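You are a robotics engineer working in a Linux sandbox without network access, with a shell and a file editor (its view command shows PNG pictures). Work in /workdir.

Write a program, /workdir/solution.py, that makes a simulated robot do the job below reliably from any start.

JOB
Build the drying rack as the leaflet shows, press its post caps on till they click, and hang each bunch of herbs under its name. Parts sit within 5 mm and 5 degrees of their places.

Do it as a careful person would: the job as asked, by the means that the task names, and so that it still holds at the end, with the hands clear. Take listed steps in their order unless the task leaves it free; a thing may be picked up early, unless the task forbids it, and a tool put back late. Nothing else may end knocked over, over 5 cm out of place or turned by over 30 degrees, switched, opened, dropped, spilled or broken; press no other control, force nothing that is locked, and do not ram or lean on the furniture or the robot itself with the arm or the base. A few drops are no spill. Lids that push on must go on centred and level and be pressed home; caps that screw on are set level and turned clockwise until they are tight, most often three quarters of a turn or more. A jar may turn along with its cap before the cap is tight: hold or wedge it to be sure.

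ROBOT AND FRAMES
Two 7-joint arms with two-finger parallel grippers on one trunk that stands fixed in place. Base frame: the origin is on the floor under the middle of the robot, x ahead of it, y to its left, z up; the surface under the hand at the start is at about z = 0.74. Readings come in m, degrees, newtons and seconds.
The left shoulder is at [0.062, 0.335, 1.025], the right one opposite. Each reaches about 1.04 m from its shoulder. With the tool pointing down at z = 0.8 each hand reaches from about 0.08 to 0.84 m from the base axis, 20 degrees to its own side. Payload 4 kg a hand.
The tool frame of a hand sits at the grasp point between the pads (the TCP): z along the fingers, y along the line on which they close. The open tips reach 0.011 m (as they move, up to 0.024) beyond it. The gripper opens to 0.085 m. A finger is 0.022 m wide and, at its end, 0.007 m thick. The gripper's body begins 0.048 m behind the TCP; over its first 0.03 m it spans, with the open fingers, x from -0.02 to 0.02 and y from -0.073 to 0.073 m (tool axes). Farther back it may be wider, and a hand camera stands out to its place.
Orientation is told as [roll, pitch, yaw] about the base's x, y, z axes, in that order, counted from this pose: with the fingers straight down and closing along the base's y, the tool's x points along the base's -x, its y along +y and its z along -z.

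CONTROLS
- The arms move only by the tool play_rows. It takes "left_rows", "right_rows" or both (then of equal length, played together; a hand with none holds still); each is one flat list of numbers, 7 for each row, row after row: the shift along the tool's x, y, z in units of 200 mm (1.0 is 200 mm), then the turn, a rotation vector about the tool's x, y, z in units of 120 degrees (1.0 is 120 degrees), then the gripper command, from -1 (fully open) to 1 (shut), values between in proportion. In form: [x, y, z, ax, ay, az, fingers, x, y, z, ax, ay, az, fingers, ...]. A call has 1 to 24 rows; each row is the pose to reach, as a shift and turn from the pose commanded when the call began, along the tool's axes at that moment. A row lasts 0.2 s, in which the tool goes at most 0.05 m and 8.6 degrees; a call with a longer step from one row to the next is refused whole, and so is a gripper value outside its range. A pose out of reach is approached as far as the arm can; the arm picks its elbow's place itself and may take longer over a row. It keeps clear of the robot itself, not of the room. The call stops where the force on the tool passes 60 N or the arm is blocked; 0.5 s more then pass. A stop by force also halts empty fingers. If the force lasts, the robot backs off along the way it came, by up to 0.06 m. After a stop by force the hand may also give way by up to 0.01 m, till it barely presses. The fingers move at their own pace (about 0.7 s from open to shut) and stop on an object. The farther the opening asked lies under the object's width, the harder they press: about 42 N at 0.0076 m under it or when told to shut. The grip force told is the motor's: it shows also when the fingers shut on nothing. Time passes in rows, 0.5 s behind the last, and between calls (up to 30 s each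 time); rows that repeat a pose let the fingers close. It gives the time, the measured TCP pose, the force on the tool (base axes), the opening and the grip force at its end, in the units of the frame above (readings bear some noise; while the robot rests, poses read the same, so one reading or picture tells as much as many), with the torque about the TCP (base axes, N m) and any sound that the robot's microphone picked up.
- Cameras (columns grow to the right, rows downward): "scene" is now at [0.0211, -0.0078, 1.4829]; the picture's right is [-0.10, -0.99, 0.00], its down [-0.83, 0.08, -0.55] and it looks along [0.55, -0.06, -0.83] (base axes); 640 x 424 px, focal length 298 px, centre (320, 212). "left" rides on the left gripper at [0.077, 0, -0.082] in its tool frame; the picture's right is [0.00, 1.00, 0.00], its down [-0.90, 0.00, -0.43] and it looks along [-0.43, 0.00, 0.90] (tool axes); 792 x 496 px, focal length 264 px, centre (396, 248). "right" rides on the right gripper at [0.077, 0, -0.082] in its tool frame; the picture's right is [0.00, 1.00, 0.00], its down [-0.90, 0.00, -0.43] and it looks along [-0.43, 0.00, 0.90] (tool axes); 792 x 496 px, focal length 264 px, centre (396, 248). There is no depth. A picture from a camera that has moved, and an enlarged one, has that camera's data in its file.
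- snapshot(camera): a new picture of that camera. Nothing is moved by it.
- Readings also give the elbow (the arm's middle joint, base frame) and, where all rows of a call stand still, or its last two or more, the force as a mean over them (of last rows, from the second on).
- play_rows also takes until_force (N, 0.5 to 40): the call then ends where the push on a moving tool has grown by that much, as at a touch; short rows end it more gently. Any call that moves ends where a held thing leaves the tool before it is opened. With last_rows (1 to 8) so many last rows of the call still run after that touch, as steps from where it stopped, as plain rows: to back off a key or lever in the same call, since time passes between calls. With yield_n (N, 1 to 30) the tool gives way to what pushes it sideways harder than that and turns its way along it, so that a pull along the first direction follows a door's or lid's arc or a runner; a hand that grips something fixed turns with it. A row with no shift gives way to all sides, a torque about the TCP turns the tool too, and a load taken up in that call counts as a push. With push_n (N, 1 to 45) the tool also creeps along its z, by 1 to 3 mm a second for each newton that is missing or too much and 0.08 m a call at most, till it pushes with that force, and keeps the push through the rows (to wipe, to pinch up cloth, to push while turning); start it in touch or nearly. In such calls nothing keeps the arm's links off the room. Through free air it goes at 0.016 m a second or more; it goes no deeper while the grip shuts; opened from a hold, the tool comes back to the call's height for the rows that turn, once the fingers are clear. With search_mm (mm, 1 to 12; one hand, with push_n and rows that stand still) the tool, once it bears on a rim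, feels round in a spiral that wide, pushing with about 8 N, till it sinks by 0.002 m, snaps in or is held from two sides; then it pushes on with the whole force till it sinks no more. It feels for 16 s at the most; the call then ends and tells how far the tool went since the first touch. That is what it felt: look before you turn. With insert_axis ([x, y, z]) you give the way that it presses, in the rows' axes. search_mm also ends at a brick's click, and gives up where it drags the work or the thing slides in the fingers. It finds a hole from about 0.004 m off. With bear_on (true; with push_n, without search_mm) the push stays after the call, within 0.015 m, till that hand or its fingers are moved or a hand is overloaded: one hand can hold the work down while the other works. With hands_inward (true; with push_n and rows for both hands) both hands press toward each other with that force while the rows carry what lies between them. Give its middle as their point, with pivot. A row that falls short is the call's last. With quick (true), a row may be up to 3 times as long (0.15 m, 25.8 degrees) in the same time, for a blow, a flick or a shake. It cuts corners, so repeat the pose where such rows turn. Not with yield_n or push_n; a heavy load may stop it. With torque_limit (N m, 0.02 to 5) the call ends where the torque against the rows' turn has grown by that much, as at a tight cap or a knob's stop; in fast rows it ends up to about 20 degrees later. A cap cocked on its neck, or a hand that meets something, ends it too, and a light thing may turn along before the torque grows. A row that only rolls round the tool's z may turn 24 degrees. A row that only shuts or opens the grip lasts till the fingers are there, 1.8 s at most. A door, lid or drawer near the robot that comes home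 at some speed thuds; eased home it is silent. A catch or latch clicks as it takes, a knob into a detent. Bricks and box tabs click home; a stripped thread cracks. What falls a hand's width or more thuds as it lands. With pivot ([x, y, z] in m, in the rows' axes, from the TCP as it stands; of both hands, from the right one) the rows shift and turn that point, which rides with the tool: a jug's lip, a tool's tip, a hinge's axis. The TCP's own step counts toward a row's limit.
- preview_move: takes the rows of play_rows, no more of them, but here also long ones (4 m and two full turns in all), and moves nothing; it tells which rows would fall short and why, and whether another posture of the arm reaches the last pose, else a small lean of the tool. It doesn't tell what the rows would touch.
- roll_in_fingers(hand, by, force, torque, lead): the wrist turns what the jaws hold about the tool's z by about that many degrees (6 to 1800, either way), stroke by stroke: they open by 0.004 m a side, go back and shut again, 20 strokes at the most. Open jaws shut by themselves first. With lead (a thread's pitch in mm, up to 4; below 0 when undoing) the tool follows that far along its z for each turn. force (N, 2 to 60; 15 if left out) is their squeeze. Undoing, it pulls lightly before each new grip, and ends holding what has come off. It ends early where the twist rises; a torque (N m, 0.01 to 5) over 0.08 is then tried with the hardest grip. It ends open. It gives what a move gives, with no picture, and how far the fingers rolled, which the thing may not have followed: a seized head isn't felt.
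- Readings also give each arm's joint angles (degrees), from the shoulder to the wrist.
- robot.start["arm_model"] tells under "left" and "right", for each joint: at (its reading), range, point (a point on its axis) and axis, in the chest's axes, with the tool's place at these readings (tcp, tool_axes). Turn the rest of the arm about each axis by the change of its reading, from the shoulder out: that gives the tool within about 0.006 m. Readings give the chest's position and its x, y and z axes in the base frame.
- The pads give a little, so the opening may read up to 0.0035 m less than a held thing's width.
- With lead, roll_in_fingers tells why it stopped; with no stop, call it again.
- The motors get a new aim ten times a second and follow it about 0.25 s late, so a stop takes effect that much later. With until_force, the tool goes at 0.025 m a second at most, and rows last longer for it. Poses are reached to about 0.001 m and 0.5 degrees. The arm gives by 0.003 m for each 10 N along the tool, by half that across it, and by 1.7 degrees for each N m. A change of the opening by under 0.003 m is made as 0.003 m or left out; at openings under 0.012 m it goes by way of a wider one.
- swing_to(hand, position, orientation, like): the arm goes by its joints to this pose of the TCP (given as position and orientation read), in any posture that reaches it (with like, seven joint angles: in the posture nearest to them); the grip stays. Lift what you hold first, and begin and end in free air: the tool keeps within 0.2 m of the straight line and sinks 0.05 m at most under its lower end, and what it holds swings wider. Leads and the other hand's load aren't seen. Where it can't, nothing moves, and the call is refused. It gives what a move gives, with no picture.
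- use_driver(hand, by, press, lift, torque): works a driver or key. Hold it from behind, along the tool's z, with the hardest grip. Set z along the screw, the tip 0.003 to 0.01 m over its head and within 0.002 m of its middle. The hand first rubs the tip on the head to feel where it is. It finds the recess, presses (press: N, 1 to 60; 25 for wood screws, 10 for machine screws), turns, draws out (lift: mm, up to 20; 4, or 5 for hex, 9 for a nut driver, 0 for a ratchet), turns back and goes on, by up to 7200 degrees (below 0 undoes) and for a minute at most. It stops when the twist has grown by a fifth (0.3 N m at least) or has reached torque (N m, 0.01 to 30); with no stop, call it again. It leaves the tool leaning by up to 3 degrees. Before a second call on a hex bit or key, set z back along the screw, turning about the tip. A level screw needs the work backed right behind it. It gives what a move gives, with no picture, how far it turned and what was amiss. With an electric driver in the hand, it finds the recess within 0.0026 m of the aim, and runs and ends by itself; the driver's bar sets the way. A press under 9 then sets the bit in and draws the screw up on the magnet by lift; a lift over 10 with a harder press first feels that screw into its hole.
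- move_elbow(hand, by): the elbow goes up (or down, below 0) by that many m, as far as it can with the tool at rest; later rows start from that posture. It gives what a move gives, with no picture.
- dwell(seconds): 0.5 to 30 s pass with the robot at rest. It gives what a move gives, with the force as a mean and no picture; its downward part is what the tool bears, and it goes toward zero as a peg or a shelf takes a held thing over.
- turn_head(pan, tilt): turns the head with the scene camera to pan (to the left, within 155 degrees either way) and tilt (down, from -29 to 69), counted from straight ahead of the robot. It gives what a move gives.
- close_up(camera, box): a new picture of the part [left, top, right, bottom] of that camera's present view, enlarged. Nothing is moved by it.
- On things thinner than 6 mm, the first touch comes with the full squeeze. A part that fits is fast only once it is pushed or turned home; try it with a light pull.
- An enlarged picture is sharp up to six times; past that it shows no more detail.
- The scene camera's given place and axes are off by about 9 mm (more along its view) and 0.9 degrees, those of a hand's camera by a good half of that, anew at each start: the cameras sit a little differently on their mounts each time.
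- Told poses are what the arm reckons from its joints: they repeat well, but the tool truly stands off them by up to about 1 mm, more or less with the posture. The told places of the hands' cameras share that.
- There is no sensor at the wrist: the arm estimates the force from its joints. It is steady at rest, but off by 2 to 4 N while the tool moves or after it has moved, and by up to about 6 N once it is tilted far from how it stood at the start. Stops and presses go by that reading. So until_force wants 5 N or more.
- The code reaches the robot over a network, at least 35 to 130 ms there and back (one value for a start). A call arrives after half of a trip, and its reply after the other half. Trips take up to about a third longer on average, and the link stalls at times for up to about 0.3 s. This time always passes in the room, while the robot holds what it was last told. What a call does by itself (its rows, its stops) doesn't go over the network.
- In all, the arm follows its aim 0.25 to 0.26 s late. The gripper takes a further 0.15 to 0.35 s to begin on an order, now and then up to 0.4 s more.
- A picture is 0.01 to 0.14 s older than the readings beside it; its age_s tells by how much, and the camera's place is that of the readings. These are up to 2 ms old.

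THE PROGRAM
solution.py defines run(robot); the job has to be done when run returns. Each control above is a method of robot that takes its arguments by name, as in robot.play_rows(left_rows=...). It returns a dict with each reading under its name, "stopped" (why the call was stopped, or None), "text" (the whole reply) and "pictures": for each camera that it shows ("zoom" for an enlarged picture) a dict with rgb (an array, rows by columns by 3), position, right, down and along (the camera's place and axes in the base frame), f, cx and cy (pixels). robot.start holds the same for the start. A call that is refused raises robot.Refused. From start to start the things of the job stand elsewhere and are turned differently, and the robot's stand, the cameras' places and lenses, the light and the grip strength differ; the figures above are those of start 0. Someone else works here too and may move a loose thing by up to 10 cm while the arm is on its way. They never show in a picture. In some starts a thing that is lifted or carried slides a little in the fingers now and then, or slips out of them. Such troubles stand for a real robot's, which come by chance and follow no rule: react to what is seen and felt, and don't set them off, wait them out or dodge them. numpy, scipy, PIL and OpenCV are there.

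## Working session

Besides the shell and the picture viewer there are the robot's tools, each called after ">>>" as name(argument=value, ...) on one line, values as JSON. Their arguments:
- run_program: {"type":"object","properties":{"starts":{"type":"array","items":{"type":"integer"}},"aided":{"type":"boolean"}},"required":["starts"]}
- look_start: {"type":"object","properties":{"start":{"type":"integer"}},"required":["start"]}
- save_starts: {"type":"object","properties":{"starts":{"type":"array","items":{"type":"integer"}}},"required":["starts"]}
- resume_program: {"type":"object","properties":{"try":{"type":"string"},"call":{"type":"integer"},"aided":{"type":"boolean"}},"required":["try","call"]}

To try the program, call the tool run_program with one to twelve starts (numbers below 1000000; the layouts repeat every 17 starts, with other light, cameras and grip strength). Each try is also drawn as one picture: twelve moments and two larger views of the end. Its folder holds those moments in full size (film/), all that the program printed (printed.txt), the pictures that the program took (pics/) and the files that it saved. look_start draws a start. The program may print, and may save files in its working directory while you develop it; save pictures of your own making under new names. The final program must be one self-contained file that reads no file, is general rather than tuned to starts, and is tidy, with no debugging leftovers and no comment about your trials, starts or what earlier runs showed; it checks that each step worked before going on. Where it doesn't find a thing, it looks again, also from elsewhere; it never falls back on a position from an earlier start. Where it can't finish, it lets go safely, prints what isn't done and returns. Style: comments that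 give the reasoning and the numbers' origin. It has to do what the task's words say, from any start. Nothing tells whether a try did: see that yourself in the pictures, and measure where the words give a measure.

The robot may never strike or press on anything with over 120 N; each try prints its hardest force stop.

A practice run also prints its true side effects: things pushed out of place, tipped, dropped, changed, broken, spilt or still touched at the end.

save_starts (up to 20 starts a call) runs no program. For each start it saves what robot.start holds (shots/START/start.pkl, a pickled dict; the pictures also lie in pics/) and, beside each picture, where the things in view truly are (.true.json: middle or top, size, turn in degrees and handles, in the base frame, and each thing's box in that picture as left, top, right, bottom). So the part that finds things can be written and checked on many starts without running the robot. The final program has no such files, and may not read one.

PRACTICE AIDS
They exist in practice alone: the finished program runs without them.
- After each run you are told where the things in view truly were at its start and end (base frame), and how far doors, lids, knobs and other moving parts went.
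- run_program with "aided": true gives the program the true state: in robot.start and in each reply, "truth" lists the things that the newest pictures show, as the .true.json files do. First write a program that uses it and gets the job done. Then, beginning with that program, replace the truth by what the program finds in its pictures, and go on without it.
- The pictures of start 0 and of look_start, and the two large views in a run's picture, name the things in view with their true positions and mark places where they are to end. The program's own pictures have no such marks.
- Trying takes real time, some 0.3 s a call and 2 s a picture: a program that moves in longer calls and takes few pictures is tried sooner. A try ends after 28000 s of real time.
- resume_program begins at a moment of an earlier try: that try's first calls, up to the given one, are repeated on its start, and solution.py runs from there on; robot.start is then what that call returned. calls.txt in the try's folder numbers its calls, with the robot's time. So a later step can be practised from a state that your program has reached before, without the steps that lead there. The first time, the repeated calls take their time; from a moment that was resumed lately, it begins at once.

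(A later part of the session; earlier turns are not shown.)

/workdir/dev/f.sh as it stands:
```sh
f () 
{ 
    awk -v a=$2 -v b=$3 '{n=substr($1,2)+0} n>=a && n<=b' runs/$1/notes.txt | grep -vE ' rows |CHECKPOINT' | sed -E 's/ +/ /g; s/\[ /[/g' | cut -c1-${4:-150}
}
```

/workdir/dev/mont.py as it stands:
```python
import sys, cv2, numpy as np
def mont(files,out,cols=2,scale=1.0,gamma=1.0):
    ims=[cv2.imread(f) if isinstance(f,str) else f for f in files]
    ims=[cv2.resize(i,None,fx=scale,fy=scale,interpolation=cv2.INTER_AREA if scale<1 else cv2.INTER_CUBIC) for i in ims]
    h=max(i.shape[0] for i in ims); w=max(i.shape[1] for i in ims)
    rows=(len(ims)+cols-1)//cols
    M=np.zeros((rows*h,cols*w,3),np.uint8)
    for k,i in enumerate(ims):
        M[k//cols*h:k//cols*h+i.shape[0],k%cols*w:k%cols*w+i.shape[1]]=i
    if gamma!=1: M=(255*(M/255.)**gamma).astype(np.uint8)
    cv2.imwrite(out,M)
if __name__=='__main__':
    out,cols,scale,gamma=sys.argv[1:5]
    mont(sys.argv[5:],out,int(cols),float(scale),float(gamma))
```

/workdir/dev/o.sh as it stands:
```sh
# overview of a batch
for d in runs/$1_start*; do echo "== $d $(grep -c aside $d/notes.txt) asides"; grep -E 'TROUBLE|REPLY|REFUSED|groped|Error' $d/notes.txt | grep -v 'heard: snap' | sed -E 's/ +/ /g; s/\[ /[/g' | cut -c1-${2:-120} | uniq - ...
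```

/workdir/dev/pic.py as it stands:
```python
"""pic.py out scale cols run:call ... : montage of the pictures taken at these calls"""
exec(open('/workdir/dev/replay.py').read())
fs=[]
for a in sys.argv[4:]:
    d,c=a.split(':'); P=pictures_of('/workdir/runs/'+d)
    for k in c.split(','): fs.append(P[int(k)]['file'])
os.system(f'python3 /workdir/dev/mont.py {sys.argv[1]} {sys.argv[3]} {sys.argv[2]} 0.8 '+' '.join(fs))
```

>>> run_program(starts=[168,169,170,171,172,173,174,175,176,177,178,179])

```text
start 168: the program ran to its end; ended at 1411 s after 723 calls; force stops 0; side effects: none; picture: runs/042_start168/film.png
truly, at the start (base frame, m): rack base middle [0.72, 0.071, 0.757], turned -169.0 degrees; rack post middle [0.345, 0.042, 0.75], turned 82.0 degrees; drying screen middle [0.489, 0.29, 0.748], turned 4.0 degrees; wooden key middle [0.392, -0.401, 0.746], turned -177.0 degrees; wooden key middle [0.701, -0.196, 0.746], turned -139.0 degrees; rack post middle [0.403, 0.05, 0.75], turned 90.0 degrees; drying screen middle [0.505, 0.409, 0.748], turned 0.0 degrees; wooden key middle [0.448, -0.397, 0.746], turned -166.0 degrees; wooden key middle [0.465, -0.481, 0.746], turned -85.0 degrees; lavender bunch middle [0.584, -0.215, 0.752], turned -84.0 degrees; marigold bunch middle [0.401, -0.164, 0.752], turned -80.0 degrees; mint bunch middle [0.615, -0.325, 0.752], turned -115.0 degrees; rose bunch middle [0.432, -0.284, 0.752], turned -89.0 degrees; chamomile bunch middle [0.634, -0.103, 0.752], turned -82.0 degrees; cornflower bunch middle [0.422, -0.228, 0.752], turned -93.0 degrees; peg rail middle [0.481, 0.064, 0.749], turned -87.0 degrees
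truly, at the end (base frame, m): rack base middle [0.605, 0.061, 0.757], turned -100.0 degrees; rack post middle [0.582, -0.072, 0.879], turned 80.0 degrees; drying screen middle [0.605, 0.061, 0.852], turned -100.0 degrees; wooden key middle [0.577, -0.072, 0.796], turned -100.0 degrees; wooden key middle [0.578, -0.072, 0.838], turned -100.0 degrees; rack post middle [0.628, 0.194, 0.879], turned 80.0 degrees; drying screen middle [0.606, 0.06, 0.81], turned -100.0 degrees; wooden key middle [0.623, 0.195, 0.796], turned -100.0 degrees; wooden key middle [0.623, 0.195, 0.838], turned -99.0 degrees; lavender bunch middle [0.593, 0.162, 0.94], turned -100.0 degrees; marigold bunch middle [0.587, 0.123, 0.94], turned -100.0 degrees; mint bunch middle [0.579, 0.085, 0.94], turned -100.0 degrees; rose bunch middle [0.573, 0.046, 0.94], turned -100.0 degrees; chamomile bunch middle [0.567, 0.008, 0.94], turned -100.0 degrees; cornflower bunch middle [0.559, -0.031, 0.94], turned -100.0 degrees; peg rail middle [0.586, 0.064, 0.994], turned -100.0 degrees
The rack is built and the herbs are hung.
real 2271 cpu 277 calls 723 {'t': 1411.0, 'pics': 258, 'base': 0, 'troubles': 4}

start 169: the program ran to its end; ended at 741 s after 325 calls; force stops 0; side effects: rack beam is still touched; picture: runs/042_start169/film.png
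truly, at the start (base frame, m): rack base middle [0.849, -0.039, 0.757], turned -166.0 degrees; rack post middle [0.431, -0.09, 0.75], turned 91.0 degrees; drying screen middle [0.584, 0.196, 0.748], turned 1.0 degrees; wooden key middle [0.463, -0.478, 0.746], turned 129.0 degrees; wooden key middle [0.582, -0.586, 0.746], turned 14.0 degrees; rack post middle [0.482, -0.094, 0.75], turned 92.0 degrees; drying screen middle [0.605, 0.309, 0.748], turned 0.0 degrees; wooden key middle [0.596, -0.45, 0.746], turned -140.0 degrees; wooden key middle [0.708, -0.529, 0.746], turned 141.0 degrees; lavender bunch middle [0.708, -0.323, 0.752], turned -84.0 degrees; marigold bunch middle [0.522, -0.273, 0.752], turned -88.0 degrees; mint bunch middle [0.722, -0.432, 0.752], turned -92.0 degrees; rose bunch middle [0.562, -0.374, 0.752], turned -93.0 degrees; chamomile bunch middle [0.667, -0.261, 0.752], turned -91.0 degrees; cornflower bunch middle [0.521, -0.322, 0.752], turned -90.0 degrees; peg rail middle [0.606, -0.032, 0.749], turned -85.0 degrees
truly, at the end (base frame, m): rack base middle [0.849, -0.039, 0.757], turned -166.0 degrees; rack post middle [0.432, -0.09, 0.75], turned 91.0 degrees; drying screen middle [0.584, 0.196, 0.748], turned 1.0 degrees; wooden key middle [0.582, -0.586, 0.746], turned 14.0 degrees; rack post middle [0.481, -0.094, 0.75], turned 92.0 degrees; drying screen middle [0.605, 0.309, 0.748], turned 0.0 degrees; mint bunch middle [0.722, -0.432, 0.752], turned -92.0 degrees; rose bunch middle [0.494, 0.44, 0.752], turned -33.0 degrees; chamomile bunch middle [0.476, 0.079, 0.752], turned -92.0 degrees; cornflower bunch middle [0.709, 0.081, 0.752], turned 62.0 degrees; peg rail middle [0.118, 0.718, 1.101], turned 80.0 degrees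; post cap middle [0.796, 0.377, 0.751], turned 25.0 degrees; post cap middle [0.732, 0.453, 0.751], turned -110.0 degrees
real 1466 cpu 169 calls 325 {'t': 741.0, 'pics': 114, 'base': 0, 'troubles': 15}

start 170: the program ran to its end; ended at 1354 s after 732 calls; force stops 0; side effects: none; picture: runs/042_start170/film.png
truly, at the start (base frame, m): rack base middle [0.608, -0.067, 0.757], turned -91.0 degrees; rack post middle [0.352, -0.06, 0.75], turned 87.0 degrees; drying screen middle [0.541, 0.175, 0.748], turned 5.0 degrees; wooden key middle [0.467, -0.579, 0.746], turned 83.0 degrees; wooden key middle [0.609, -0.456, 0.746], turned -162.0 degrees; rack post middle [0.412, -0.048, 0.75], turned 91.0 degrees; drying screen middle [0.652, 0.336, 0.748], turned 2.0 degrees; wooden key middle [0.394, -0.484, 0.746], turned -128.0 degrees; wooden key middle [0.472, -0.478, 0.746], turned 12.0 degrees; lavender bunch middle [0.569, -0.331, 0.752], turned -89.0 degrees; marigold bunch middle [0.441, -0.266, 0.752], turned -86.0 degrees; mint bunch middle [0.568, -0.383, 0.752], turned -92.0 degrees; rose bunch middle [0.385, -0.387, 0.752], turned -83.0 degrees; chamomile bunch middle [0.585, -0.272, 0.752], turned -96.0 degrees; cornflower bunch middle [0.416, -0.327, 0.752], turned -86.0 degrees; peg rail middle [0.485, -0.069, 0.749], turned -96.0 degrees
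truly, at the end (base frame, m): rack base middle [0.609, -0.067, 0.757], turned -91.0 degrees; rack post middle [0.607, -0.202, 0.879], turned 89.0 degrees; drying screen middle [0.61, -0.066, 0.852], turned -91.0 degrees; wooden key middle [0.606, 0.068, 0.838], turned -91.0 degrees; wooden key middle [0.606, 0.068, 0.796], turned -91.0 degrees; rack post middle [0.61, 0.068, 0.879], turned 89.0 degrees; drying screen middle [0.608, -0.066, 0.81], turned -91.0 degrees; wooden key middle [0.602, -0.202, 0.838], turned -91.0 degrees; wooden key middle [0.603, -0.202, 0.796], turned -91.0 degrees; lavender bunch middle [0.582, 0.031, 0.94], turned -91.0 degrees; marigold bunch middle [0.581, -0.008, 0.94], turned -91.0 degrees; mint bunch middle [0.581, -0.047, 0.94], turned -91.0 degrees; rose bunch middle [0.579, -0.086, 0.94], turned -91.0 degrees; chamomile bunch middle [0.58, -0.125, 0.94], turned -91.0 degrees; cornflower bunch middle [0.58, -0.164, 0.94], turned -91.0 degrees; peg rail middle [0.59, -0.067, 0.994], turned -91.0 degrees
The rack is built and the herbs are hung.
real 2260 cpu 291 calls 732 {'t': 1353.5, 'pics': 263, 'base': 0, 'troubles': 1}

start 171: the program ran to its end; ended at 1212 s after 646 calls; force stops 0; side effects: none; picture: runs/042_start171/film.png
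truly, at the start (base frame, m): rack base middle [0.574, -0.055, 0.757], turned -98.0 degrees; rack post middle [0.28, -0.065, 0.75], turned 92.0 degrees; drying screen middle [0.418, 0.188, 0.748], turned 0.0 degrees; wooden key middle [0.343, -0.523, 0.746], turned -57.0 degrees; wooden key middle [0.601, -0.583, 0.746], turned -46.0 degrees; rack post middle [0.339, -0.03, 0.75], turned 83.0 degrees; drying screen middle [0.453, 0.351, 0.748], turned -3.0 degrees; wooden key middle [0.527, -0.503, 0.746], turned 166.0 degrees; wooden key middle [0.647, -0.469, 0.746], turned -157.0 degrees; lavender bunch middle [0.532, -0.322, 0.752], turned -84.0 degrees; marigold bunch middle [0.354, -0.268, 0.752], turned -88.0 degrees; mint bunch middle [0.552, -0.396, 0.752], turned -87.0 degrees; rose bunch middle [0.374, -0.429, 0.752], turned -57.0 degrees; chamomile bunch middle [0.495, -0.258, 0.752], turned -93.0 degrees; cornflower bunch middle [0.34, -0.337, 0.752], turned -92.0 degrees; peg rail middle [0.424, -0.048, 0.749], turned -94.0 degrees
truly, at the end (base frame, m): rack base middle [0.575, -0.055, 0.757], turned -98.0 degrees; rack post middle [0.556, -0.188, 0.879], turned 82.0 degrees; drying screen middle [0.575, -0.054, 0.81], turned -98.0 degrees; wooden key middle [0.551, -0.188, 0.838], turned -98.0 degrees; wooden key middle [0.589, 0.08, 0.838], turned -98.0 degrees; rack post middle [0.594, 0.079, 0.879], turned -98.0 degrees; drying screen middle [0.575, -0.055, 0.852], turned -98.0 degrees; wooden key middle [0.589, 0.079, 0.796], turned -98.0 degrees; wooden key middle [0.551, -0.188, 0.796], turned -97.0 degrees; lavender bunch middle [0.56, 0.046, 0.94], turned -98.0 degrees; marigold bunch middle [0.556, 0.007, 0.94], turned -98.0 degrees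; mint bunch middle [0.55, -0.031, 0.94], turned -98.0 degrees; rose bunch middle [0.543, -0.07, 0.94], turned -99.0 degrees; chamomile bunch middle [0.537, -0.108, 0.94], turned -99.0 degrees; cornflower bunch middle [0.532, -0.147, 0.94], turned -98.0 degrees; peg rail middle [0.556, -0.052, 0.994], turned -98.0 degrees
The rack is built and the herbs are hung.
real 2067 cpu 253 calls 646 {'t': 1211.8, 'pics': 240, 'base': 0}

start 172: the program ran to its end; ended at 1384 s after 725 calls; force stops 0; side effects: none; picture: runs/042_start172/film.png
truly, at the start (base frame, m): rack base middle [0.672, 0.048, 0.757], turned -90.0 degrees; rack post middle [0.382, 0.009, 0.75], turned 90.0 degrees; drying screen middle [0.532, 0.289, 0.748], turned 2.0 degrees; wooden key middle [0.752, -0.463, 0.746], turned 46.0 degrees; wooden key middle [0.623, -0.397, 0.746], turned -63.0 degrees; rack post middle [0.456, 0.082, 0.75], turned 90.0 degrees; drying screen middle [0.55, 0.408, 0.748], turned -1.0 degrees; wooden key middle [0.512, -0.456, 0.746], turned -27.0 degrees; wooden key middle [0.444, -0.369, 0.746], turned -5.0 degrees; lavender bunch middle [0.624, -0.222, 0.752], turned -86.0 degrees; marigold bunch middle [0.458, -0.167, 0.752], turned -87.0 degrees; mint bunch middle [0.67, -0.298, 0.752], turned -69.0 degrees; rose bunch middle [0.476, -0.297, 0.752], turned -95.0 degrees; chamomile bunch middle [0.625, -0.156, 0.752], turned -91.0 degrees; cornflower bunch middle [0.469, -0.224, 0.752], turned -88.0 degrees; peg rail middle [0.54, 0.031, 0.749], turned -96.0 degrees
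truly, at the end (base frame, m): rack base middle [0.625, 0.047, 0.757], turned -90.0 degrees; rack post middle [0.625, -0.088, 0.879], turned 90.0 degrees; drying screen middle [0.625, 0.048, 0.81], turned 90.0 degrees; wooden key middle [0.621, -0.088, 0.838], turned -90.0 degrees; wooden key middle [0.62, 0.183, 0.838], turned -90.0 degrees; rack post middle [0.625, 0.182, 0.879], turned 90.0 degrees; drying screen middle [0.624, 0.048, 0.852], turned 90.0 degrees; wooden key middle [0.621, -0.088, 0.796], turned -90.0 degrees; wooden key middle [0.62, 0.183, 0.796], turned -90.0 degrees; lavender bunch middle [0.596, 0.145, 0.94], turned -90.0 degrees; marigold bunch middle [0.596, 0.106, 0.94], turned -90.0 degrees; mint bunch middle [0.597, 0.067, 0.94], turned -90.0 degrees; rose bunch middle [0.597, 0.028, 0.94], turned -90.0 degrees; chamomile bunch middle [0.596, -0.011, 0.94], turned -90.0 degrees; cornflower bunch middle [0.597, -0.05, 0.94], turned -89.0 degrees; peg rail middle [0.606, 0.048, 0.994], turned -90.0 degrees
The rack is built and the herbs are hung.
real 2343 cpu 290 calls 725 {'t': 1383.7, 'pics': 269, 'base': 0}

start 173: the program ran to its end; ended at 1289 s after 681 calls; force stops 0; side effects: none; picture: runs/042_start173/film.png
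truly, at the start (base frame, m): rack base middle [0.664, -0.047, 0.757], turned -93.0 degrees; rack post middle [0.371, -0.065, 0.75], turned 90.0 degrees; drying screen middle [0.537, 0.189, 0.748], turned -3.0 degrees; wooden key middle [0.585, -0.45, 0.746], turned 104.0 degrees; wooden key middle [0.487, -0.57, 0.746], turned 142.0 degrees; rack post middle [0.421, -0.037, 0.75], turned 89.0 degrees; drying screen middle [0.629, 0.324, 0.748], turned 1.0 degrees; wooden key middle [0.636, -0.586, 0.746], turned -19.0 degrees; wooden key middle [0.387, -0.496, 0.746], turned 96.0 degrees; lavender bunch middle [0.628, -0.331, 0.752], turned -88.0 degrees; marigold bunch middle [0.444, -0.268, 0.752], turned -85.0 degrees; mint bunch middle [0.641, -0.397, 0.752], turned -88.0 degrees; rose bunch middle [0.492, -0.395, 0.752], turned -85.0 degrees; chamomile bunch middle [0.689, -0.244, 0.752], turned -91.0 degrees; cornflower bunch middle [0.473, -0.336, 0.752], turned -89.0 degrees; peg rail middle [0.517, -0.076, 0.749], turned -91.0 degrees
truly, at the end (base frame, m): rack base middle [0.625, -0.046, 0.757], turned -94.0 degrees; rack post middle [0.615, -0.181, 0.879], turned 86.0 degrees; drying screen middle [0.626, -0.046, 0.852], turned -94.0 degrees; wooden key middle [0.611, -0.181, 0.838], turned -95.0 degrees; wooden key middle [0.631, 0.089, 0.796], turned -94.0 degrees; rack post middle [0.635, 0.088, 0.879], turned 86.0 degrees; drying screen middle [0.625, -0.047, 0.81], turned -94.0 degrees; wooden key middle [0.631, 0.089, 0.838], turned -94.0 degrees; wooden key middle [0.611, -0.181, 0.796], turned -94.0 degrees; lavender bunch middle [0.604, 0.054, 0.94], turned -94.0 degrees; marigold bunch middle [0.601, 0.015, 0.94], turned -94.0 degrees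; mint bunch middle [0.598, -0.024, 0.94], turned -94.0 degrees; rose bunch middle [0.596, -0.063, 0.94], turned -94.0 degrees; chamomile bunch middle [0.592, -0.102, 0.94], turned -94.0 degrees; cornflower bunch middle [0.59, -0.141, 0.94], turned -94.0 degrees; peg rail middle [0.606, -0.044, 0.994], turned -94.0 degrees
The rack is built and the herbs are hung.
real 2160 cpu 255 calls 681 {'t': 1289.3, 'pics': 246, 'base': 0, 'troubles': 1}

start 174: the program ran to its end; ended at 1461 s after 723 calls; force stops 0; side effects: none; picture: runs/042_start174/film.png
truly, at the start (base frame, m): rack base middle [0.625, -0.115, 0.757], turned -88.0 degrees; rack post middle [0.349, -0.135, 0.75], turned 87.0 degrees; drying screen middle [0.621, 0.145, 0.748], turned 3.0 degrees; wooden key middle [0.427, -0.54, 0.746], turned 179.0 degrees; wooden key middle [0.522, -0.498, 0.746], turned -87.0 degrees; rack post middle [0.4, -0.12, 0.75], turned 89.0 degrees; drying screen middle [0.514, 0.28, 0.748], turned -6.0 degrees; wooden key middle [0.49, -0.632, 0.746], turned -123.0 degrees; wooden key middle [0.599, -0.613, 0.746], turned -173.0 degrees; lavender bunch middle [0.6, -0.371, 0.752], turned -97.0 degrees; marigold bunch middle [0.438, -0.303, 0.752], turned -90.0 degrees; mint bunch middle [0.583, -0.439, 0.752], turned -86.0 degrees; rose bunch middle [0.416, -0.441, 0.752], turned -83.0 degrees; chamomile bunch middle [0.587, -0.314, 0.752], turned -88.0 degrees; cornflower bunch middle [0.41, -0.376, 0.752], turned -95.0 degrees; peg rail middle [0.476, -0.083, 0.749], turned -88.0 degrees
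truly, at the end (base frame, m): rack base middle [0.593, -0.09, 0.757], turned -88.0 degrees; rack post middle [0.596, -0.225, 0.879], turned 92.0 degrees; drying screen middle [0.593, -0.09, 0.852], turned -88.0 degrees; wooden key middle [0.584, 0.045, 0.796], turned -88.0 degrees; wooden key middle [0.591, -0.225, 0.838], turned -89.0 degrees; rack post middle [0.589, 0.046, 0.879], turned 92.0 degrees; drying screen middle [0.593, -0.09, 0.81], turned -89.0 degrees; wooden key middle [0.584, 0.046, 0.838], turned -88.0 degrees; wooden key middle [0.591, -0.225, 0.796], turned -88.0 degrees; lavender bunch middle [0.56, 0.007, 0.94], turned -88.0 degrees; marigold bunch middle [0.562, -0.032, 0.94], turned -88.0 degrees; mint bunch middle [0.563, -0.071, 0.94], turned -88.0 degrees; rose bunch middle [0.565, -0.11, 0.94], turned -89.0 degrees; chamomile bunch middle [0.565, -0.149, 0.94], turned -89.0 degrees; cornflower bunch middle [0.565, -0.188, 0.94], turned -89.0 degrees; peg rail middle [0.573, -0.09, 0.994], turned -88.0 degrees
The rack is built and the herbs are hung.
real 2426 cpu 271 calls 723 {'t': 1460.5, 'pics': 253, 'base': 0, 'troubles': 2}

start 175: the program ran to its end; ended at 1360 s after 738 calls; force stops 0; side effects: none; picture: runs/042_start175/film.png
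truly, at the start (base frame, m): rack base middle [0.794, 0.055, 0.757], turned -81.0 degrees; rack post middle [0.497, 0.096, 0.75], turned 90.0 degrees; drying screen middle [0.683, 0.297, 0.748], turned 1.0 degrees; wooden key middle [0.644, -0.309, 0.746], turned -155.0 degrees; wooden key middle [0.587, -0.453, 0.746], turned -8.0 degrees; rack post middle [0.548, 0.023, 0.75], turned 95.0 degrees; drying screen middle [0.663, 0.413, 0.748], turned 0.0 degrees; wooden key middle [0.837, -0.387, 0.746], turned -78.0 degrees; wooden key middle [0.741, -0.394, 0.746], turned -86.0 degrees; lavender bunch middle [0.772, -0.228, 0.752], turned -84.0 degrees; marigold bunch middle [0.555, -0.171, 0.752], turned -87.0 degrees; mint bunch middle [0.76, -0.282, 0.752], turned -90.0 degrees; rose bunch middle [0.542, -0.322, 0.752], turned -119.0 degrees; chamomile bunch middle [0.724, -0.166, 0.752], turned -94.0 degrees; cornflower bunch middle [0.595, -0.229, 0.752], turned -84.0 degrees; peg rail middle [0.641, 0.032, 0.749], turned -90.0 degrees
truly, at the end (base frame, m): rack base middle [0.633, 0.026, 0.757], turned -85.0 degrees; rack post middle [0.621, 0.16, 0.879], turned 95.0 degrees; drying screen middle [0.633, 0.025, 0.81], turned -85.0 degrees; wooden key middle [0.616, 0.16, 0.796], turned -85.0 degrees; wooden key middle [0.616, 0.16, 0.838], turned -85.0 degrees; rack post middle [0.644, -0.109, 0.879], turned 95.0 degrees; drying screen middle [0.633, 0.025, 0.852], turned -85.0 degrees; wooden key middle [0.639, -0.11, 0.838], turned -84.0 degrees; wooden key middle [0.639, -0.11, 0.796], turned -85.0 degrees; lavender bunch middle [0.596, 0.12, 0.94], turned -85.0 degrees; marigold bunch middle [0.598, 0.081, 0.94], turned -85.0 degrees; mint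 bunch middle [0.603, 0.042, 0.94], turned -85.0 degrees; rose bunch middle [0.607, 0.003, 0.94], turned -85.0 degrees; chamomile bunch middle [0.61, -0.036, 0.94], turned -85.0 degrees; cornflower bunch middle [0.613, -0.075, 0.94], turned -85.0 degrees; peg rail middle [0.614, 0.023, 0.994], turned -85.0 degrees
The rack is built and the herbs are hung.
real 2402 cpu 291 calls 738 {'t': 1360.0, 'pics': 262, 'base': 0, 'troubles': 3}

start 176: the program ran to its end; ended at 1223 s after 553 calls; force stops 0; side effects: none; picture: runs/042_start176/film.png
truly, at the start (base frame, m): rack base middle [0.616, -0.056, 0.757], turned -102.0 degrees; rack post middle [0.324, -0.044, 0.75], turned 89.0 degrees; drying screen middle [0.553, 0.183, 0.748], turned -1.0 degrees; wooden key middle [0.36, -0.526, 0.746], turned -131.0 degrees; wooden key middle [0.458, -0.489, 0.746], turned -179.0 degrees; rack post middle [0.405, -0.038, 0.75], turned 82.0 degrees; drying screen middle [0.706, 0.33, 0.748], turned -8.0 degrees; wooden key middle [0.497, -0.585, 0.746], turned -139.0 degrees; wooden key middle [0.565, -0.538, 0.746], turned -8.0 degrees; lavender bunch middle [0.63, -0.332, 0.752], turned -89.0 degrees; marigold bunch middle [0.447, -0.25, 0.752], turned -90.0 degrees; mint bunch middle [0.564, -0.423, 0.752], turned -118.0 degrees; rose bunch middle [0.39, -0.4, 0.752], turned -75.0 degrees; chamomile bunch middle [0.639, -0.275, 0.752], turned -92.0 degrees; cornflower bunch middle [0.399, -0.304, 0.752], turned -86.0 degrees; peg rail middle [0.481, -0.05, 0.749], turned -90.0 degrees
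truly, at the end (base frame, m): rack base middle [0.616, -0.056, 0.757], turned -102.0 degrees; rack post middle [0.588, -0.188, 0.879], turned 78.0 degrees; drying screen middle [0.617, -0.056, 0.852], turned -102.0 degrees; wooden key middle [0.583, -0.186, 0.838], turned -103.0 degrees; wooden key middle [0.641, 0.078, 0.796], turned -103.0 degrees; rack post middle [0.645, 0.076, 0.879], turned 78.0 degrees; drying screen middle [0.617, -0.055, 0.81], turned -103.0 degrees; wooden key middle [0.583, -0.186, 0.796], turned -103.0 degrees; wooden key middle [0.641, 0.077, 0.838], turned -103.0 degrees; lavender bunch middle [0.63, -0.332, 0.752], turned -89.0 degrees; marigold bunch middle [0.447, -0.25, 0.752], turned -90.0 degrees; mint bunch middle [0.564, -0.423, 0.752], turned -118.0 degrees; rose bunch middle [0.39, -0.4, 0.752], turned -75.0 degrees; chamomile bunch middle [0.639, -0.275, 0.752], turned -92.0 degrees; cornflower bunch middle [0.399, -0.304, 0.752], turned -86.0 degrees; peg rail middle [0.492, -0.027, 0.77], turned -101.0 degrees
real 1961 cpu 295 calls 553 {'t': 1223.2, 'pics': 220, 'base': 0, 'troubles': 15}

start 177: the program ran to its end; ended at 1675 s after 817 calls; force stops 0; side effects: none; picture: runs/042_start177/film.png
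truly, at the start (base frame, m): rack base middle [0.712, -0.009, 0.757], turned -93.0 degrees; rack post middle [0.448, -0.012, 0.75], turned 92.0 degrees; drying screen middle [0.676, 0.234, 0.748], turned -177.0 degrees; wooden key middle [0.531, -0.484, 0.746], turned -10.0 degrees; wooden key middle [0.724, -0.531, 0.746], turned 138.0 degrees; rack post middle [0.493, -0.018, 0.75], turned 90.0 degrees; drying screen middle [0.62, 0.381, 0.748], turned 5.0 degrees; wooden key middle [0.464, -0.464, 0.746], turned 127.0 degrees; wooden key middle [0.639, -0.445, 0.746], turned -131.0 degrees; lavender bunch middle [0.682, -0.267, 0.752], turned -91.0 degrees; marigold bunch middle [0.525, -0.212, 0.752], turned -91.0 degrees; mint bunch middle [0.666, -0.355, 0.752], turned -98.0 degrees; rose bunch middle [0.506, -0.35, 0.752], turned -92.0 degrees; chamomile bunch middle [0.684, -0.215, 0.752], turned -87.0 degrees; cornflower bunch middle [0.541, -0.295, 0.752], turned -92.0 degrees; peg rail middle [0.576, -0.014, 0.749], turned -91.0 degrees
truly, at the end (base frame, m): rack base middle [0.657, -0.009, 0.757], turned -96.0 degrees; rack post middle [0.67, 0.126, 0.879], turned 84.0 degrees; drying screen middle [0.656, -0.008, 0.852], turned 84.0 degrees; wooden key middle [0.665, 0.126, 0.838], turned -95.0 degrees; wooden key middle [0.638, -0.143, 0.838], turned -97.0 degrees; rack post middle [0.643, -0.143, 0.879], turned 84.0 degrees; drying screen middle [0.658, -0.009, 0.81], turned -96.0 degrees; wooden key middle [0.666, 0.126, 0.796], turned -95.0 degrees; wooden key middle [0.638, -0.143, 0.796], turned -96.0 degrees; lavender bunch middle [0.637, 0.091, 0.94], turned -96.0 degrees; marigold bunch middle [0.635, 0.052, 0.94], turned -96.0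 degrees; mint bunch middle [0.63, 0.013, 0.94], turned -96.0 degrees; rose bunch middle [0.627, -0.025, 0.94], turned -96.0 degrees; chamomile bunch middle [0.623, -0.064, 0.94], turned -96.0 degrees; cornflower bunch middle [0.618, -0.103, 0.94], turned -97.0 degrees; peg rail middle [0.638, -0.007, 0.994], turned -96.0 degrees
The rack is built and the herbs are hung.
real 2678 cpu 357 calls 817 {'t': 1674.5, 'pics': 280, 'base': 0, 'troubles': 5}

start 178: the program ran to its end; ended at 1266 s after 684 calls; force stops 0; side effects: none; picture: runs/042_start178/film.png
truly, at the start (base frame, m): rack base middle [0.577, 0.044, 0.757], turned -96.0 degrees; rack post middle [0.295, 0.066, 0.75], turned 99.0 degrees; drying screen middle [0.524, 0.283, 0.748], turned -1.0 degrees; wooden key middle [0.329, -0.485, 0.746], turned -154.0 degrees; wooden key middle [0.272, -0.163, 0.746], turned 53.0 degrees; rack post middle [0.353, 0.05, 0.75], turned 90.0 degrees; drying screen middle [0.458, 0.448, 0.748], turned -2.0 degrees; wooden key middle [0.383, -0.415, 0.746], turned -101.0 degrees; wooden key middle [0.565, -0.378, 0.746], turned -110.0 degrees; lavender bunch middle [0.582, -0.22, 0.752], turned -85.0 degrees; marigold bunch middle [0.386, -0.161, 0.752], turned -90.0 degrees; mint bunch middle [0.565, -0.284, 0.752], turned -80.0 degrees; rose bunch middle [0.376, -0.287, 0.752], turned -79.0 degrees; chamomile bunch middle [0.549, -0.166, 0.752], turned -91.0 degrees; cornflower bunch middle [0.385, -0.219, 0.752], turned -90.0 degrees; peg rail middle [0.428, 0.034, 0.749], turned -93.0 degrees
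truly, at the end (base frame, m): rack base middle [0.577, 0.044, 0.757], turned -96.0 degrees; rack post middle [0.564, -0.091, 0.879], turned 84.0 degrees; drying screen middle [0.576, 0.043, 0.852], turned -96.0 degrees; wooden key middle [0.586, 0.179, 0.838], turned -96.0 degrees; wooden key middle [0.559, -0.09, 0.796], turned -95.0 degrees; rack post middle [0.59, 0.178, 0.879], turned -96.0 degrees; drying screen middle [0.576, 0.045, 0.81], turned -96.0 degrees; wooden key middle [0.559, -0.091, 0.838], turned -96.0 degrees; wooden key middle [0.585, 0.179, 0.796], turned -96.0 degrees; lavender bunch middle [0.559, 0.143, 0.94], turned -96.0 degrees; marigold bunch middle [0.555, 0.104, 0.94], turned -96.0 degrees; mint bunch middle [0.551, 0.066, 0.94], turned -96.0 degrees; rose bunch middle [0.547, 0.027, 0.94], turned -96.0 degrees; chamomile bunch middle [0.543, -0.012, 0.94], turned -96.0 degrees; cornflower bunch middle [0.539, -0.051, 0.94], turned -96.0 degrees; peg rail middle [0.558, 0.045, 0.994], turned -96.0 degrees
The rack is built and the herbs are hung.
real 2141 cpu 255 calls 684 {'t': 1266.0, 'pics': 246, 'base': 0, 'troubles': 1}

start 179: the program ran to its end; ended at 1461 s after 762 calls; force stops 0; side effects: none; picture: runs/042_start179/film.png
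truly, at the start (base frame, m): rack base middle [0.711, 0.079, 0.757], turned -3.0 degrees; rack post middle [0.341, 0.03, 0.75], turned 87.0 degrees; drying screen middle [0.47, 0.237, 0.748], turned -4.0 degrees; wooden key middle [0.517, -0.452, 0.746], turned 164.0 degrees; wooden key middle [0.365, -0.48, 0.746], turned 140.0 degrees; rack post middle [0.391, 0.006, 0.75], turned 88.0 degrees; drying screen middle [0.483, 0.356, 0.748], turned 0.0 degrees; wooden key middle [0.363, -0.411, 0.746], turned -98.0 degrees; wooden key middle [0.618, -0.415, 0.746], turned -70.0 degrees; lavender bunch middle [0.568, -0.263, 0.752], turned -90.0 degrees; marigold bunch middle [0.445, -0.193, 0.752], turned -89.0 degrees; mint bunch middle [0.571, -0.337, 0.752], turned -91.0 degrees; rose bunch middle [0.384, -0.341, 0.752], turned -98.0 degrees; chamomile bunch middle [0.601, -0.183, 0.752], turned -109.0 degrees; cornflower bunch middle [0.404, -0.261, 0.752], turned -100.0 degrees; peg rail middle [0.483, 0.013, 0.749], turned -91.0 degrees
truly, at the end (base frame, m): rack base middle [0.64, 0.006, 0.757], turned -83.0 degrees; rack post middle [0.656, -0.128, 0.879], turned 96.0 degrees; drying screen middle [0.64, 0.006, 0.81], turned -83.0 degrees; wooden key middle [0.619, 0.139, 0.796], turned -82.0 degrees; wooden key middle [0.651, -0.128, 0.796], turned -84.0 degrees; rack post middle [0.623, 0.14, 0.879], turned 97.0 degrees; drying screen middle [0.64, 0.005, 0.852], turned -83.0 degrees; wooden key middle [0.651, -0.128, 0.838], turned -83.0 degrees; wooden key middle [0.619, 0.139, 0.838], turned -82.0 degrees; lavender bunch middle [0.601, 0.1, 0.94], turned -83.0 degrees; marigold bunch middle [0.606, 0.061, 0.94], turned -83.0 degrees; mint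 bunch middle [0.61, 0.022, 0.94], turned -83.0 degrees; rose bunch middle [0.614, -0.016, 0.94], turned -83.0 degrees; chamomile bunch middle [0.619, -0.055, 0.94], turned -83.0 degrees; cornflower bunch middle [0.693, -0.259, 0.756], turned -32.0 degrees; peg rail middle [0.621, 0.004, 0.994], turned -83.0 degrees
real 2348 cpu 289 calls 762 {'t': 1460.5, 'pics': 265, 'base': 0, 'troubles': 15}
```

```bash
cd /workdir; bash dev/o.sh 042 110
```

```text
== runs/042_start168 3 asides
1 [42 112s] REPLY stopped in row 5 (left hand): the held thing left the tool; the commanded pose is now the meas
1 [42 112s] TROUBLE the rail slipped out of the left hand
1 [53 138s] REPLY stopped in row 7 (left hand): the held thing left the tool; the commanded pose is now the meas
1 [53 138s] TROUBLE the rail slipped out of the left hand
1 [131 311s] REPLY stopped in row 7 (right hand): the held thing left the tool; the commanded pose is now the me
1 [131 311s] TROUBLE the post slipped out of the right hand
1 [446 909s] REPLY stopped in row 6 (left hand): the held thing left the tool; the commanded pose is now the mea
1 [446 909s] TROUBLE the cap slipped out of the left hand
== runs/042_start169 7 asides
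2 [29 91s] TROUBLE the post is not where it lay
1 [133 328s] TROUBLE the base is not where it lay
12 [149 362s] TROUBLE not found: base
== runs/042_start170 2 asides
1 [77 180s] TROUBLE the post is not where it lay
== runs/042_start171 0 asides
== runs/042_start172 3 asides
== runs/042_start173 2 asides
1 [343 678s] REPLY stopped in row 7 (right hand): the held thing left the tool; the commanded pose is now the me
1 [343 678s] TROUBLE the rail slipped out of the right hand
== runs/042_start174 3 asides
1 [317 640s] TROUBLE the left arm was held up on its way
1 [326 662s] TROUBLE the screen is not where it lay
== runs/042_start175 1 asides
1 [367 687s] REPLY stopped in row 7 (left hand): the held thing left the tool; the commanded pose is now the mea
1 [367 687s] TROUBLE the rail slipped out of the left hand
1 [413 766s] TROUBLE the cap does not lie as it seemed to
3 [509 933s] REFUSED it found no way there; nothing moved
1 [584 1061s] REPLY heard: thud | stopped in row 7 (right hand): the held thing left the tool; the commanded pos
1 [584 1061s] TROUBLE the bunch slipped out of the right hand
5 [598 1091s] REFUSED it found no way there; nothing moved
== runs/042_start176 1 asides
1 [320 614s] REPLY stopped in row 5 (right hand): the held thing left the tool; the commanded pose is now the me
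1 [320 614s] TROUBLE the rail slipped out of the right hand
14 [345 674s] TROUBLE not found: rail
== runs/042_start177 6 asides
3 [313 649s] TROUBLE the fingers met something on their way to the screen
1 [456 951s] TROUBLE the cap does not lie as it seemed to
1 [758 1534s] TROUBLE the bunch sits too askew in the fingers
== runs/042_start178 1 asides
1 [113 237s] TROUBLE the key is not where it lay
== runs/042_start179 4 asides
1 [377 749s] TROUBLE the cap does not lie as it seemed to
1 [629 1210s] TROUBLE the bunch sits too askew in the fingers
1 [690 1332s] REPLY heard: thud | stopped (right hand): the held thing left the tool; the commanded pose is now 
1 [690 1332s] TROUBLE the bunch slipped out of the right hand
12 [696 1342s] TROUBLE the bunch is not where it lay
```

```bash
cd /workdir; . dev/f.sh; f 042_start169 0 152 150 | grep -v "camera\|rough\|swing\|others" | cut -c1-150 | tail -52; echo; f 042_start176 312 346 150 | cut -c1-150 | head -30; echo; f 042_start179 680 705 150 | cut -c1-150
```

```text
[32 94s] aside post 1 4.36 [0.57 0.4 0.75]
[35 101s] confirm post 0.96 0.96 75 [-0.49 -1.08 -1.29 -0.12 -0. 0. ]
[38 110s] took post 20.2 44.4 [-0.3 -0.3 -0.2]
[39 110s] confirm post 0.87 0.85 71 [-0.18 -0.29 70. -0.08 0. 0. ]
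[41 114s] TROUBLE the post is not where it lay
[44 118s] post [0.92 0.75 0.39 0.36 0.34 0.3 ]
[44 118s] path 56 [0.56 -0.14] -97.34 ['rail', 'bunch', 'bunch', 'bunch', 'bunch', 'post', 'post']
[44 118s] aside bunch 1 4.23 [0.51 -0.52 0.75]
[48 130s] confirm bunch 0.93 0.87 68 [0.84 -1.79 -0.09 1.61 0.9 -0.09]
[51 135s] took bunch 11.9 33.9 [-2.6 1.4 0.2]
[52 135s] confirm bunch 0.94 0.89 66 [0.14 -0.24 -0.64 0.8 -1.02 1.21]
[59 149s] confirm bunch 0.88 0.77 60 [0.01 -0.85 1.18 0.88 1.16 1.18]
[59 149s] path 55 [0.56 -0.14] -97.34 ['rail', 'bunch', 'bunch', 'bunch', 'post', 'post']
[59 149s] aside bunch 4 4.7 [0.48 -0.41 0.75]
[62 154s] confirm bunch 0.91 0.83 60 [-0.42 -1.78 -0.45 1.32 -0.51 -0.07]
[65 160s] took bunch 12.2 32.9 [-1.5 1.9 0.6]
[66 160s] confirm bunch 0.91 0.83 59 [-0.32 -0.63 -0.65 0.08 0.83 0.72]
[73 174s] confirm bunch 0.93 0.88 60 [0.54 -1.5 0.17 1.22 -0.24 -0.22]
[73 174s] path 54 [0.56 -0.14] -97.34 ['rail', 'bunch', 'bunch', 'post', 'post']
[73 174s] aside bunch 7 4.65 [0.48 0.08 0.75]
[76 180s] confirm bunch 0.91 0.82 60 [-0.02 -1.36 -0.6 1.1 0.5 0. ]
[79 186s] took bunch 12.2 32.7 [-2.3 2.3 -0.7]
[80 186s] confirm bunch 0.88 0.76 59 [0.43 -0.18 -0.26 0.13 1.04 0.57]
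[87 200s] confirm bunch 0.93 0.87 60 [-0.68 -1.62 0.04 1.21 -0.42 -0.16]
[87 200s] path 50 [0.56 -0.14] -92.34 ['rail', 'bunch', 'post', 'post']
[87 200s] aside bunch 53 8.0 [0.71 0.08 0.75]
[90 216s] confirm bunch 0.86 0.83 90 [0.42 -1.54 -1.07 1.12 -0.16 0.51]
[93 222s] took bunch 12.2 33.5 [-1.9 1.6 0.7]
[94 222s] confirm bunch 0.77 0.87 84 [1.11 0.12 -0.07 -0.44 -0.77 0.53]
[102 240s] confirm bunch 0.91 0.95 80 [-0.08 -0.45 0.51 0.63 1.42 0.48]
[102 240s] path 49 [0.56 -0.14] -92.34 ['rail', 'bunch', 'post']
[102 240s] aside bunch 117 12.25 [0.49 0.44 0.75]
[106 264s] confirm bunch 0.83 0.69 48 [-0.44 -2.65 -0.86 1.91 -0.65 -0.3 ]
[109 270s] took bunch 12.2 31.4 [-0.9 1.4 -1.9]
[110 270s] confirm bunch 0.83 0.65 43 [0.3 -6.46 -2.65 5.37 1.38 -0.62]
[118 289s] confirm bunch 0.87 0.75 40 [-0.68 -1.22 0.67 1.14 -0.72 0.46]
[118 289s] path 48 [0.56 -0.14] -92.34 ['rail']
[124 307s] confirm rail 0.95 0.98 242 [-0.68 -0.32 -0.29 -0. -0.04 0.05]
[127 313s] took rail 24.1 44.4 [1.4 -0.2 2.6]
[128 313s] confirm rail 0.93 0.93 191 [0.02 0.34 -0.14 0.02 0.01 0.03]
[129 315s] path 48 [0.56 -0.14] -92.34 []
[133 328s] confirm base 0.34 0.28 201 [-1.81 -3.84 -0.18 0.01 0.01 0.01]
[133 328s] TROUBLE the base is not where it lay
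[136 336s] base [0.27]
[138 339s] base [0.24]
[140 343s] base [0.38]
[142 347s] base [0.43]
[144 352s] base [0.42]
[146 356s] base [0.68]
[149 362s] base []
[149 362s] TROUBLE not found: base
[152 370s] base [0.35]

[314 604s] confirm rail 0.94 0.95 239 [0.16 0.22 -0.25 -0.01 0.06 -0.02]
[317 610s] took rail 23.9 31.1 [0.4 1.3 0.4]
[318 610s] confirm rail 0.94 0.95 206 [0.03 0.74 0.26 0.02 0.01 -0.04]
[320 614s] REPLY stopped in row 5 (right hand): the held thing left the tool; the commanded pose is now the measured one
[320 614s] TROUBLE the rail slipped out of the right hand
[323 618s] rail [0.62 0.2 0.2 ]
[323 618s] tips right 0.7 [0.35 -0.23 -0.91]
[325 628s] drag rail [0.56 -0.06 0.75] [array([-0.05, 0.03, 0. ])]
[328 636s] dragged [3.9 -3.9 12.1] [-43.4 29.98 6.74]
[332 643s] rail [0.2 0.2 0.19]
[334 646s] rail [0.19 0.19 0.19]
[336 651s] rail [0.2 0.2 0.2]
[338 657s] rail [0.21 0.2 0.2 ]
[340 663s] rail [0.33 0.33 0.18]
[343 670s] rail [0.3 0.23 0.22]
[345 674s] rail [0.25 0.24 0.23]
[345 674s] TROUBLE not found: rail

[683 1317s] confirm bunch 0.9 0.93 90 [1.02 1.36 0.15 -0.9 -0.23 0.57]
[686 1323s] took bunch 12.2 32.1 [0.9 -0.4 1.5]
[687 1323s] confirm bunch 0.8 0.92 84 [0.35 -0.41 -0.37 0.46 0.95 -0.47]
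[688 1325s] swing right 2 [-5.3 43.1 -16.5 96.6 4.5 63.2 -21.3] to [11.39 38.37 -43.81 136.49 133.25 76.41 -151.91] 1.18
[690 1332s] REPLY heard: thud | stopped (right hand): the held thing left the tool; the commanded pose is now the measured one | stopped (right hand):
[690 1332s] TROUBLE the bunch slipped out of the right hand
[693 1337s] bunch [0.53 0.03 0.02]
[693 1337s] fill the bunch for peg 6 right 6.41 [0.7 -0.26 0.75]
[696 1342s] others -13.51 [-12.97]
[696 1342s] others -13.51 []
[696 1342s] confirm bunch 0.32 0.15 68 [-4.67 -0.58 0.64 0.29 -6.74 0.05]
[696 1342s] TROUBLE the bunch is not where it lay
[699 1348s] bunch [0.56 0.02 0.02]
[699 1348s] fill the bunch for peg 6 right 6.37 [0.69 -0.26 0.75]
[702 1353s] others -9.45 [-9.16]
[702 1353s] others -9.45 []
[702 1353s] confirm bunch 0.46 0.25 68 [0.53 0.29 1.6 0.06 -0.16 -0.13]
[702 1353s] TROUBLE the bunch is not where it lay
[705 1359s] bunch [0.57 0.03 0.02]
[705 1359s] fill the bunch for peg 6 right 6.36 [0.69 -0.26 0.75]
```

```bash
cd /workdir; sed -n 95,268p src/35_find.py
```

```text
    band = (gap > 3 * MM) & (gap < 11 * MM)
    return (inside / inside.sum() - band / band.sum()).astype(np.float32)


def candidates(kind, rest, plan, things, level, count):
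    """The poses at which a part's plan best matches the map of things, which is NaN off the table."""
    off, things = binary_dilation(np.isnan(things), iterations=3), np.nan_to_num(things, nan=1.0)
    step = 3 if kind.length > 0.2 else 10
    best, yaws = np.full(plan.shape, -1.0, np.float32), np.zeros(plan.shape)
    for yaw in range(0, 360, step):
        weights = template(kind, turn(Z, yaw) @ rest, plan.cell)
        score = cv2.filter2D(things, -1, weights, borderType=cv2.BORDER_REPLICATE)
        yaws[score > best] = yaw
        best = np.maximum(best, score)
    found, best[off] = [], -1
    while len(found) < count and best.max() > 0.35:
        index = np.unravel_index(best.argmax(), best.shape)
        found.append(pose(plan.point(index, level)) @ turn(Z, yaws[index]))
        best[plan.outline(kind, found[-1] @ rest, 8 * MM)] = -1
        best[index] = -1
    return found


def lying(kind, T, mm, degrees, height=0.7, tilt=0.15):
    """The guess for a part that lies on the table."""
    if kind is BUNCH:  # it has no flat face to lie level on
        height, tilt = max(height, 2.0), 3.0
    elif kind is CAP and T[2, 2] < -0.2:  # nor has a dome
        tilt = 8.0
    return Guess(kind.shape, T, spread((mm, mm, height), (tilt, tilt, degrees)), pose(apply(T, kind.middle)))


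def likeness(kind, T, views, others=()):
    """How well the pictures show this part lying at T, from 0 to 1: it must cover its place
    in its own tone, with bare table about it."""
    rng = np.random.default_rng(0)
    boxes = kind.shape.boxes
    sizes = np.cbrt(np.prod(boxes[:, 1] - boxes[:, 0], axis=1))  # so that pegs and tenons have a say
    picked = boxes[rng.choice(len(boxes), 300, p=sizes / sizes.sum())]
    inner = apply(T, picked[:, 0] + rng.uniform(0.15, 0.85, (300, 3)) * (picked[:, 1] - picked[:, 0]))
    corners = apply(T, kind.corners)
    plan = Plan(corners.min(0) - 0.012, corners.max(0) + 0.012, 2 * MM)
    gap = distance_transform_edt(~plan.outline(kind, T)) * plan.cell
    band = plan.point(np.argwhere((gap > 3 * MM) & (gap < 8 * MM)), corners[:, 2].min())
    cover = colours(views, inner, others, "things")
    if np.isfinite(cover).mean() < 0.25:
        return 0.0
    about = colours(views, band, list(others) + [(kind.shape, T)], "things" if kind is BUNCH else "wood")
    bare = 1 - average(about, 1.0)[0]
    light, warmth, green = np.nanmedian(colours(views, inner, others), axis=0)
    # Walnut is 0.3 to 0.9 darker than the table, the pale wood about as bright. Glare may pale either.
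    amiss = {"dark": sum((light > -0.1, warmth < 0.35, green > 0.03)), "light": sum((light < -0.3, warmth < 0.35)),
             "herb": 9 * (stems(T, views) < 0.06)}[kind.tone]
    return average(cover, 0.0)[0] * bare * 0.75 ** amiss


def patch(T, x, y, z):
    """Points that fill a box (ranges in mm) of a part at T."""
    return apply(T, np.array(list(itertools.product(*(np.linspace(*r, 6) for r in (x, y, z))))) * MM)


def stems(T, views):
    """How green a bunch at T is between its twine and its flowers."""
    return average(colours(views, patch(T, (-3, 3), (-3, 3), (-60, -42))), 0.0)[2]


def flowers(T, views):
    return average(colours(views, patch(T, (-9, 9), (-4, 4), (-100, -78))), 0.0)


def labels(T, views):
    return np.array([average(colours(views, patch(T, peg_x(i) + np.array([-15, 15]), (-6, 6), (RAIL_HEIGHT,) * 2)), 0.0)
                     for i in range(6)])


def on_its_face(T, views, others):
    """A lying post's pose, rolled by a quarter turn if its key holes say so. Its edges look alike on
    any face, but seen from above a hole is darker than the wood by 1, and a plain face even within 0.2."""
    rolled = T @ turn(Z, 90)
    up, sideways = (T, rolled) if abs(T[2, 1]) > abs(T[2, 0]) else (rolled, T)
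    top = 10 * np.sign(up[2, 1])
    patches = [np.vstack([patch(up, (-2.5, 2.5), (top, top), (z + beside - 4, z + beside + 4)) for z in KEY_HOLES])
               for beside in (0, -17)]
    holes, wood = (average(colours(views, points, others), np.nan)[0] for points in patches)
    return T if np.isnan(wood - holes) else up if wood - holes > 0.5 else sideways


def settle(kind, T, views, others, mm, **leeway):
    """A score from 0 to 1 for a part lying within some mm of T, and its fitted guess."""
    guess = lying(kind, T, mm, mm / 2 if kind.length > 0.2 else 10 if kind is CAP else 5, **leeway)
    fit([guess], views, others)
    if kind is POST:
        guess.T = on_its_face(guess.T, views, others)
    return likeness(kind, guess.T, views, others) * (0.5 + 0.5 * guess.share), guess


def settle_aslant(kind, poses, views, others):
    """The good fits of a part that has fallen with one end onto another, some 20 mm high, near
    one of these poses. With so much freedom, half of the edges may match by chance."""
    rng, tilt, tries = np.random.default_rng(0), min(10, np.degrees(0.01 / kind.length)), []
    for T in itertools.islice(itertools.cycle(poses), 100):
        middle, raised = pose(apply(T, kind.middle)), shift(z=rng.uniform(0, 0.012))
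        T = raised @ middle @ twist(rng.normal(size=6) * spread(2, 1.5 * tilt)) @ inv(middle) @ T
        tries.append(settle(kind, T, views, others, 3.0, height=4.0, tilt=tilt))
    return [t for t in tries if t[1].share > 0.65]


def look_alikes(kind, place, rests):
    """The poses of a part in these rests at a place on the table. From afar a post's foot is
    hardly told from its top, or a cap's mouth from its dome or side."""
    yaws = {POST: (0, 180), RAIL: (0, 180), KEY: (0, 180), CAP: range(0, 360, 30)}.get(kind, (0,))
    return [place @ turn(Z, yaw) @ rest for rest in rests for yaw in yaws]


def spot(kind, rests, views, plan, things, level, others, count):
    """The poses of up to count parts of a kind, the likeliest first. things is the map of what
    is still unexplained, and others are the (shape, pose) of the parts already known."""
    found = []
    for rest in rests:
        for place in candidates(kind, rest, plan, things, level, count + 2):
            tries = [settle(kind, T, views, others, 3.0) for T in look_alikes(kind, place, [rest])]
            score, guess = max(tries, key=lambda t: t[0])
            found.append((score * (1 if rest is rests[0] else 0.85), guess))  # in doubt, the usual rest
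    note(kind.name, np.array(sorted((f[0] for f in found), reverse=True)))  # dev
    distinct = []
    for score, guess in sorted(found, key=lambda t: -t[0]):
        middle = apply(guess.T, kind.middle)
        # A long part that runs out of the pictures would match anywhere along its length.
        whole = np.any([view.shows(apply(guess.T, kind.corners)) for view in views], axis=0).mean() > 0.85
        if score > LIKELY and whole and all(np.linalg.norm(apply(U, kind.middle) - middle) > 0.02 for U in distinct):
            distinct.append(guess.T)
    return distinct[:count]


def reconcile(views, points):
    """For each hand's camera, the turn about its TCP that makes the views agree best on where
    among these points things lie. It is rough, but unlike edges it has no false rests."""
    cameras = list(dict.fromkeys(v.camera for v in views))
    seen = np.array([v.shows(points, 10) for v in views])
    blurred = [cv2.GaussianBlur(v.things, (0, 0), 2.5) for v in views]

    def turns(x):
        return {c: inv(c.on_tool) @ twist(np.r_[0, 0, 0, r]) @ c.on_tool for c, r in zip(cameras, x.reshape(-1, 3))}

    def mismatch(x):
        maps = np.array([v.at(b, v.project(points, v.T @ turns(x)[v.camera])[0]) for v, b in zip(views, blurred)])
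        return (maps - (maps * seen).sum(0) / np.maximum(seen.sum(0), 1))[seen]

    x, step = np.zeros(3 * len(cameras)), np.radians(0.2)
    for _ in range(8):
        J = np.array([mismatch(x + e) - mismatch(x - e) for e in step * np.eye(len(x))]).T / (2 * step)
        x -= np.linalg.lstsq(J, mismatch(x), rcond=None)[0]
    return turns(x)


def calibrate_on_pads(camera, views):
    """The shift of a hand's camera that lays the open pads where it sees them. Its place is told to
    about 3 mm across its view and 6 mm along it, and the search goes five times as far."""
    views = [copy.copy(view) for view in views if view.camera is camera]
    for view in views:
        view.T, view.blocked = camera.on_tool, unblocked
    shape, origin = pad_shape(camera.hand.width), np.eye(4)
    shifts = itertools.product(range(-15, 16, 5), range(-15, 16, 5), range(-28, 29, 7))
    tries = [Guess(shape, pose(camera.on_tool[:3, :3] @ s * MM), spread(2.5, 0), origin) for s in shifts]
    for pads in tries:
        fit([pads], views)
    pads = Guess(shape, max(tries, key=lambda guess: guess.score).T, spread(1, 0), origin)
    fit([pads], views)
    note("pads", pads.share, pads.shown, pads.T[:3, 3] / MM)  # dev
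    if pads.share < 0.6:  # a right fit finds nine tenths of their edges, a false one half
        raise Trouble(f"the {camera.name} camera can't make out its own pads")
    return inv(camera.on_tool) @ inv(pads.T) @ camera.on_tool
```

```bash
cd /workdir; python3 dev/pic.py pics/m.png 0.8 3 042_start169:133,146 042_start176:323,332 042_start179:693,696
```

```text
(no output)
```

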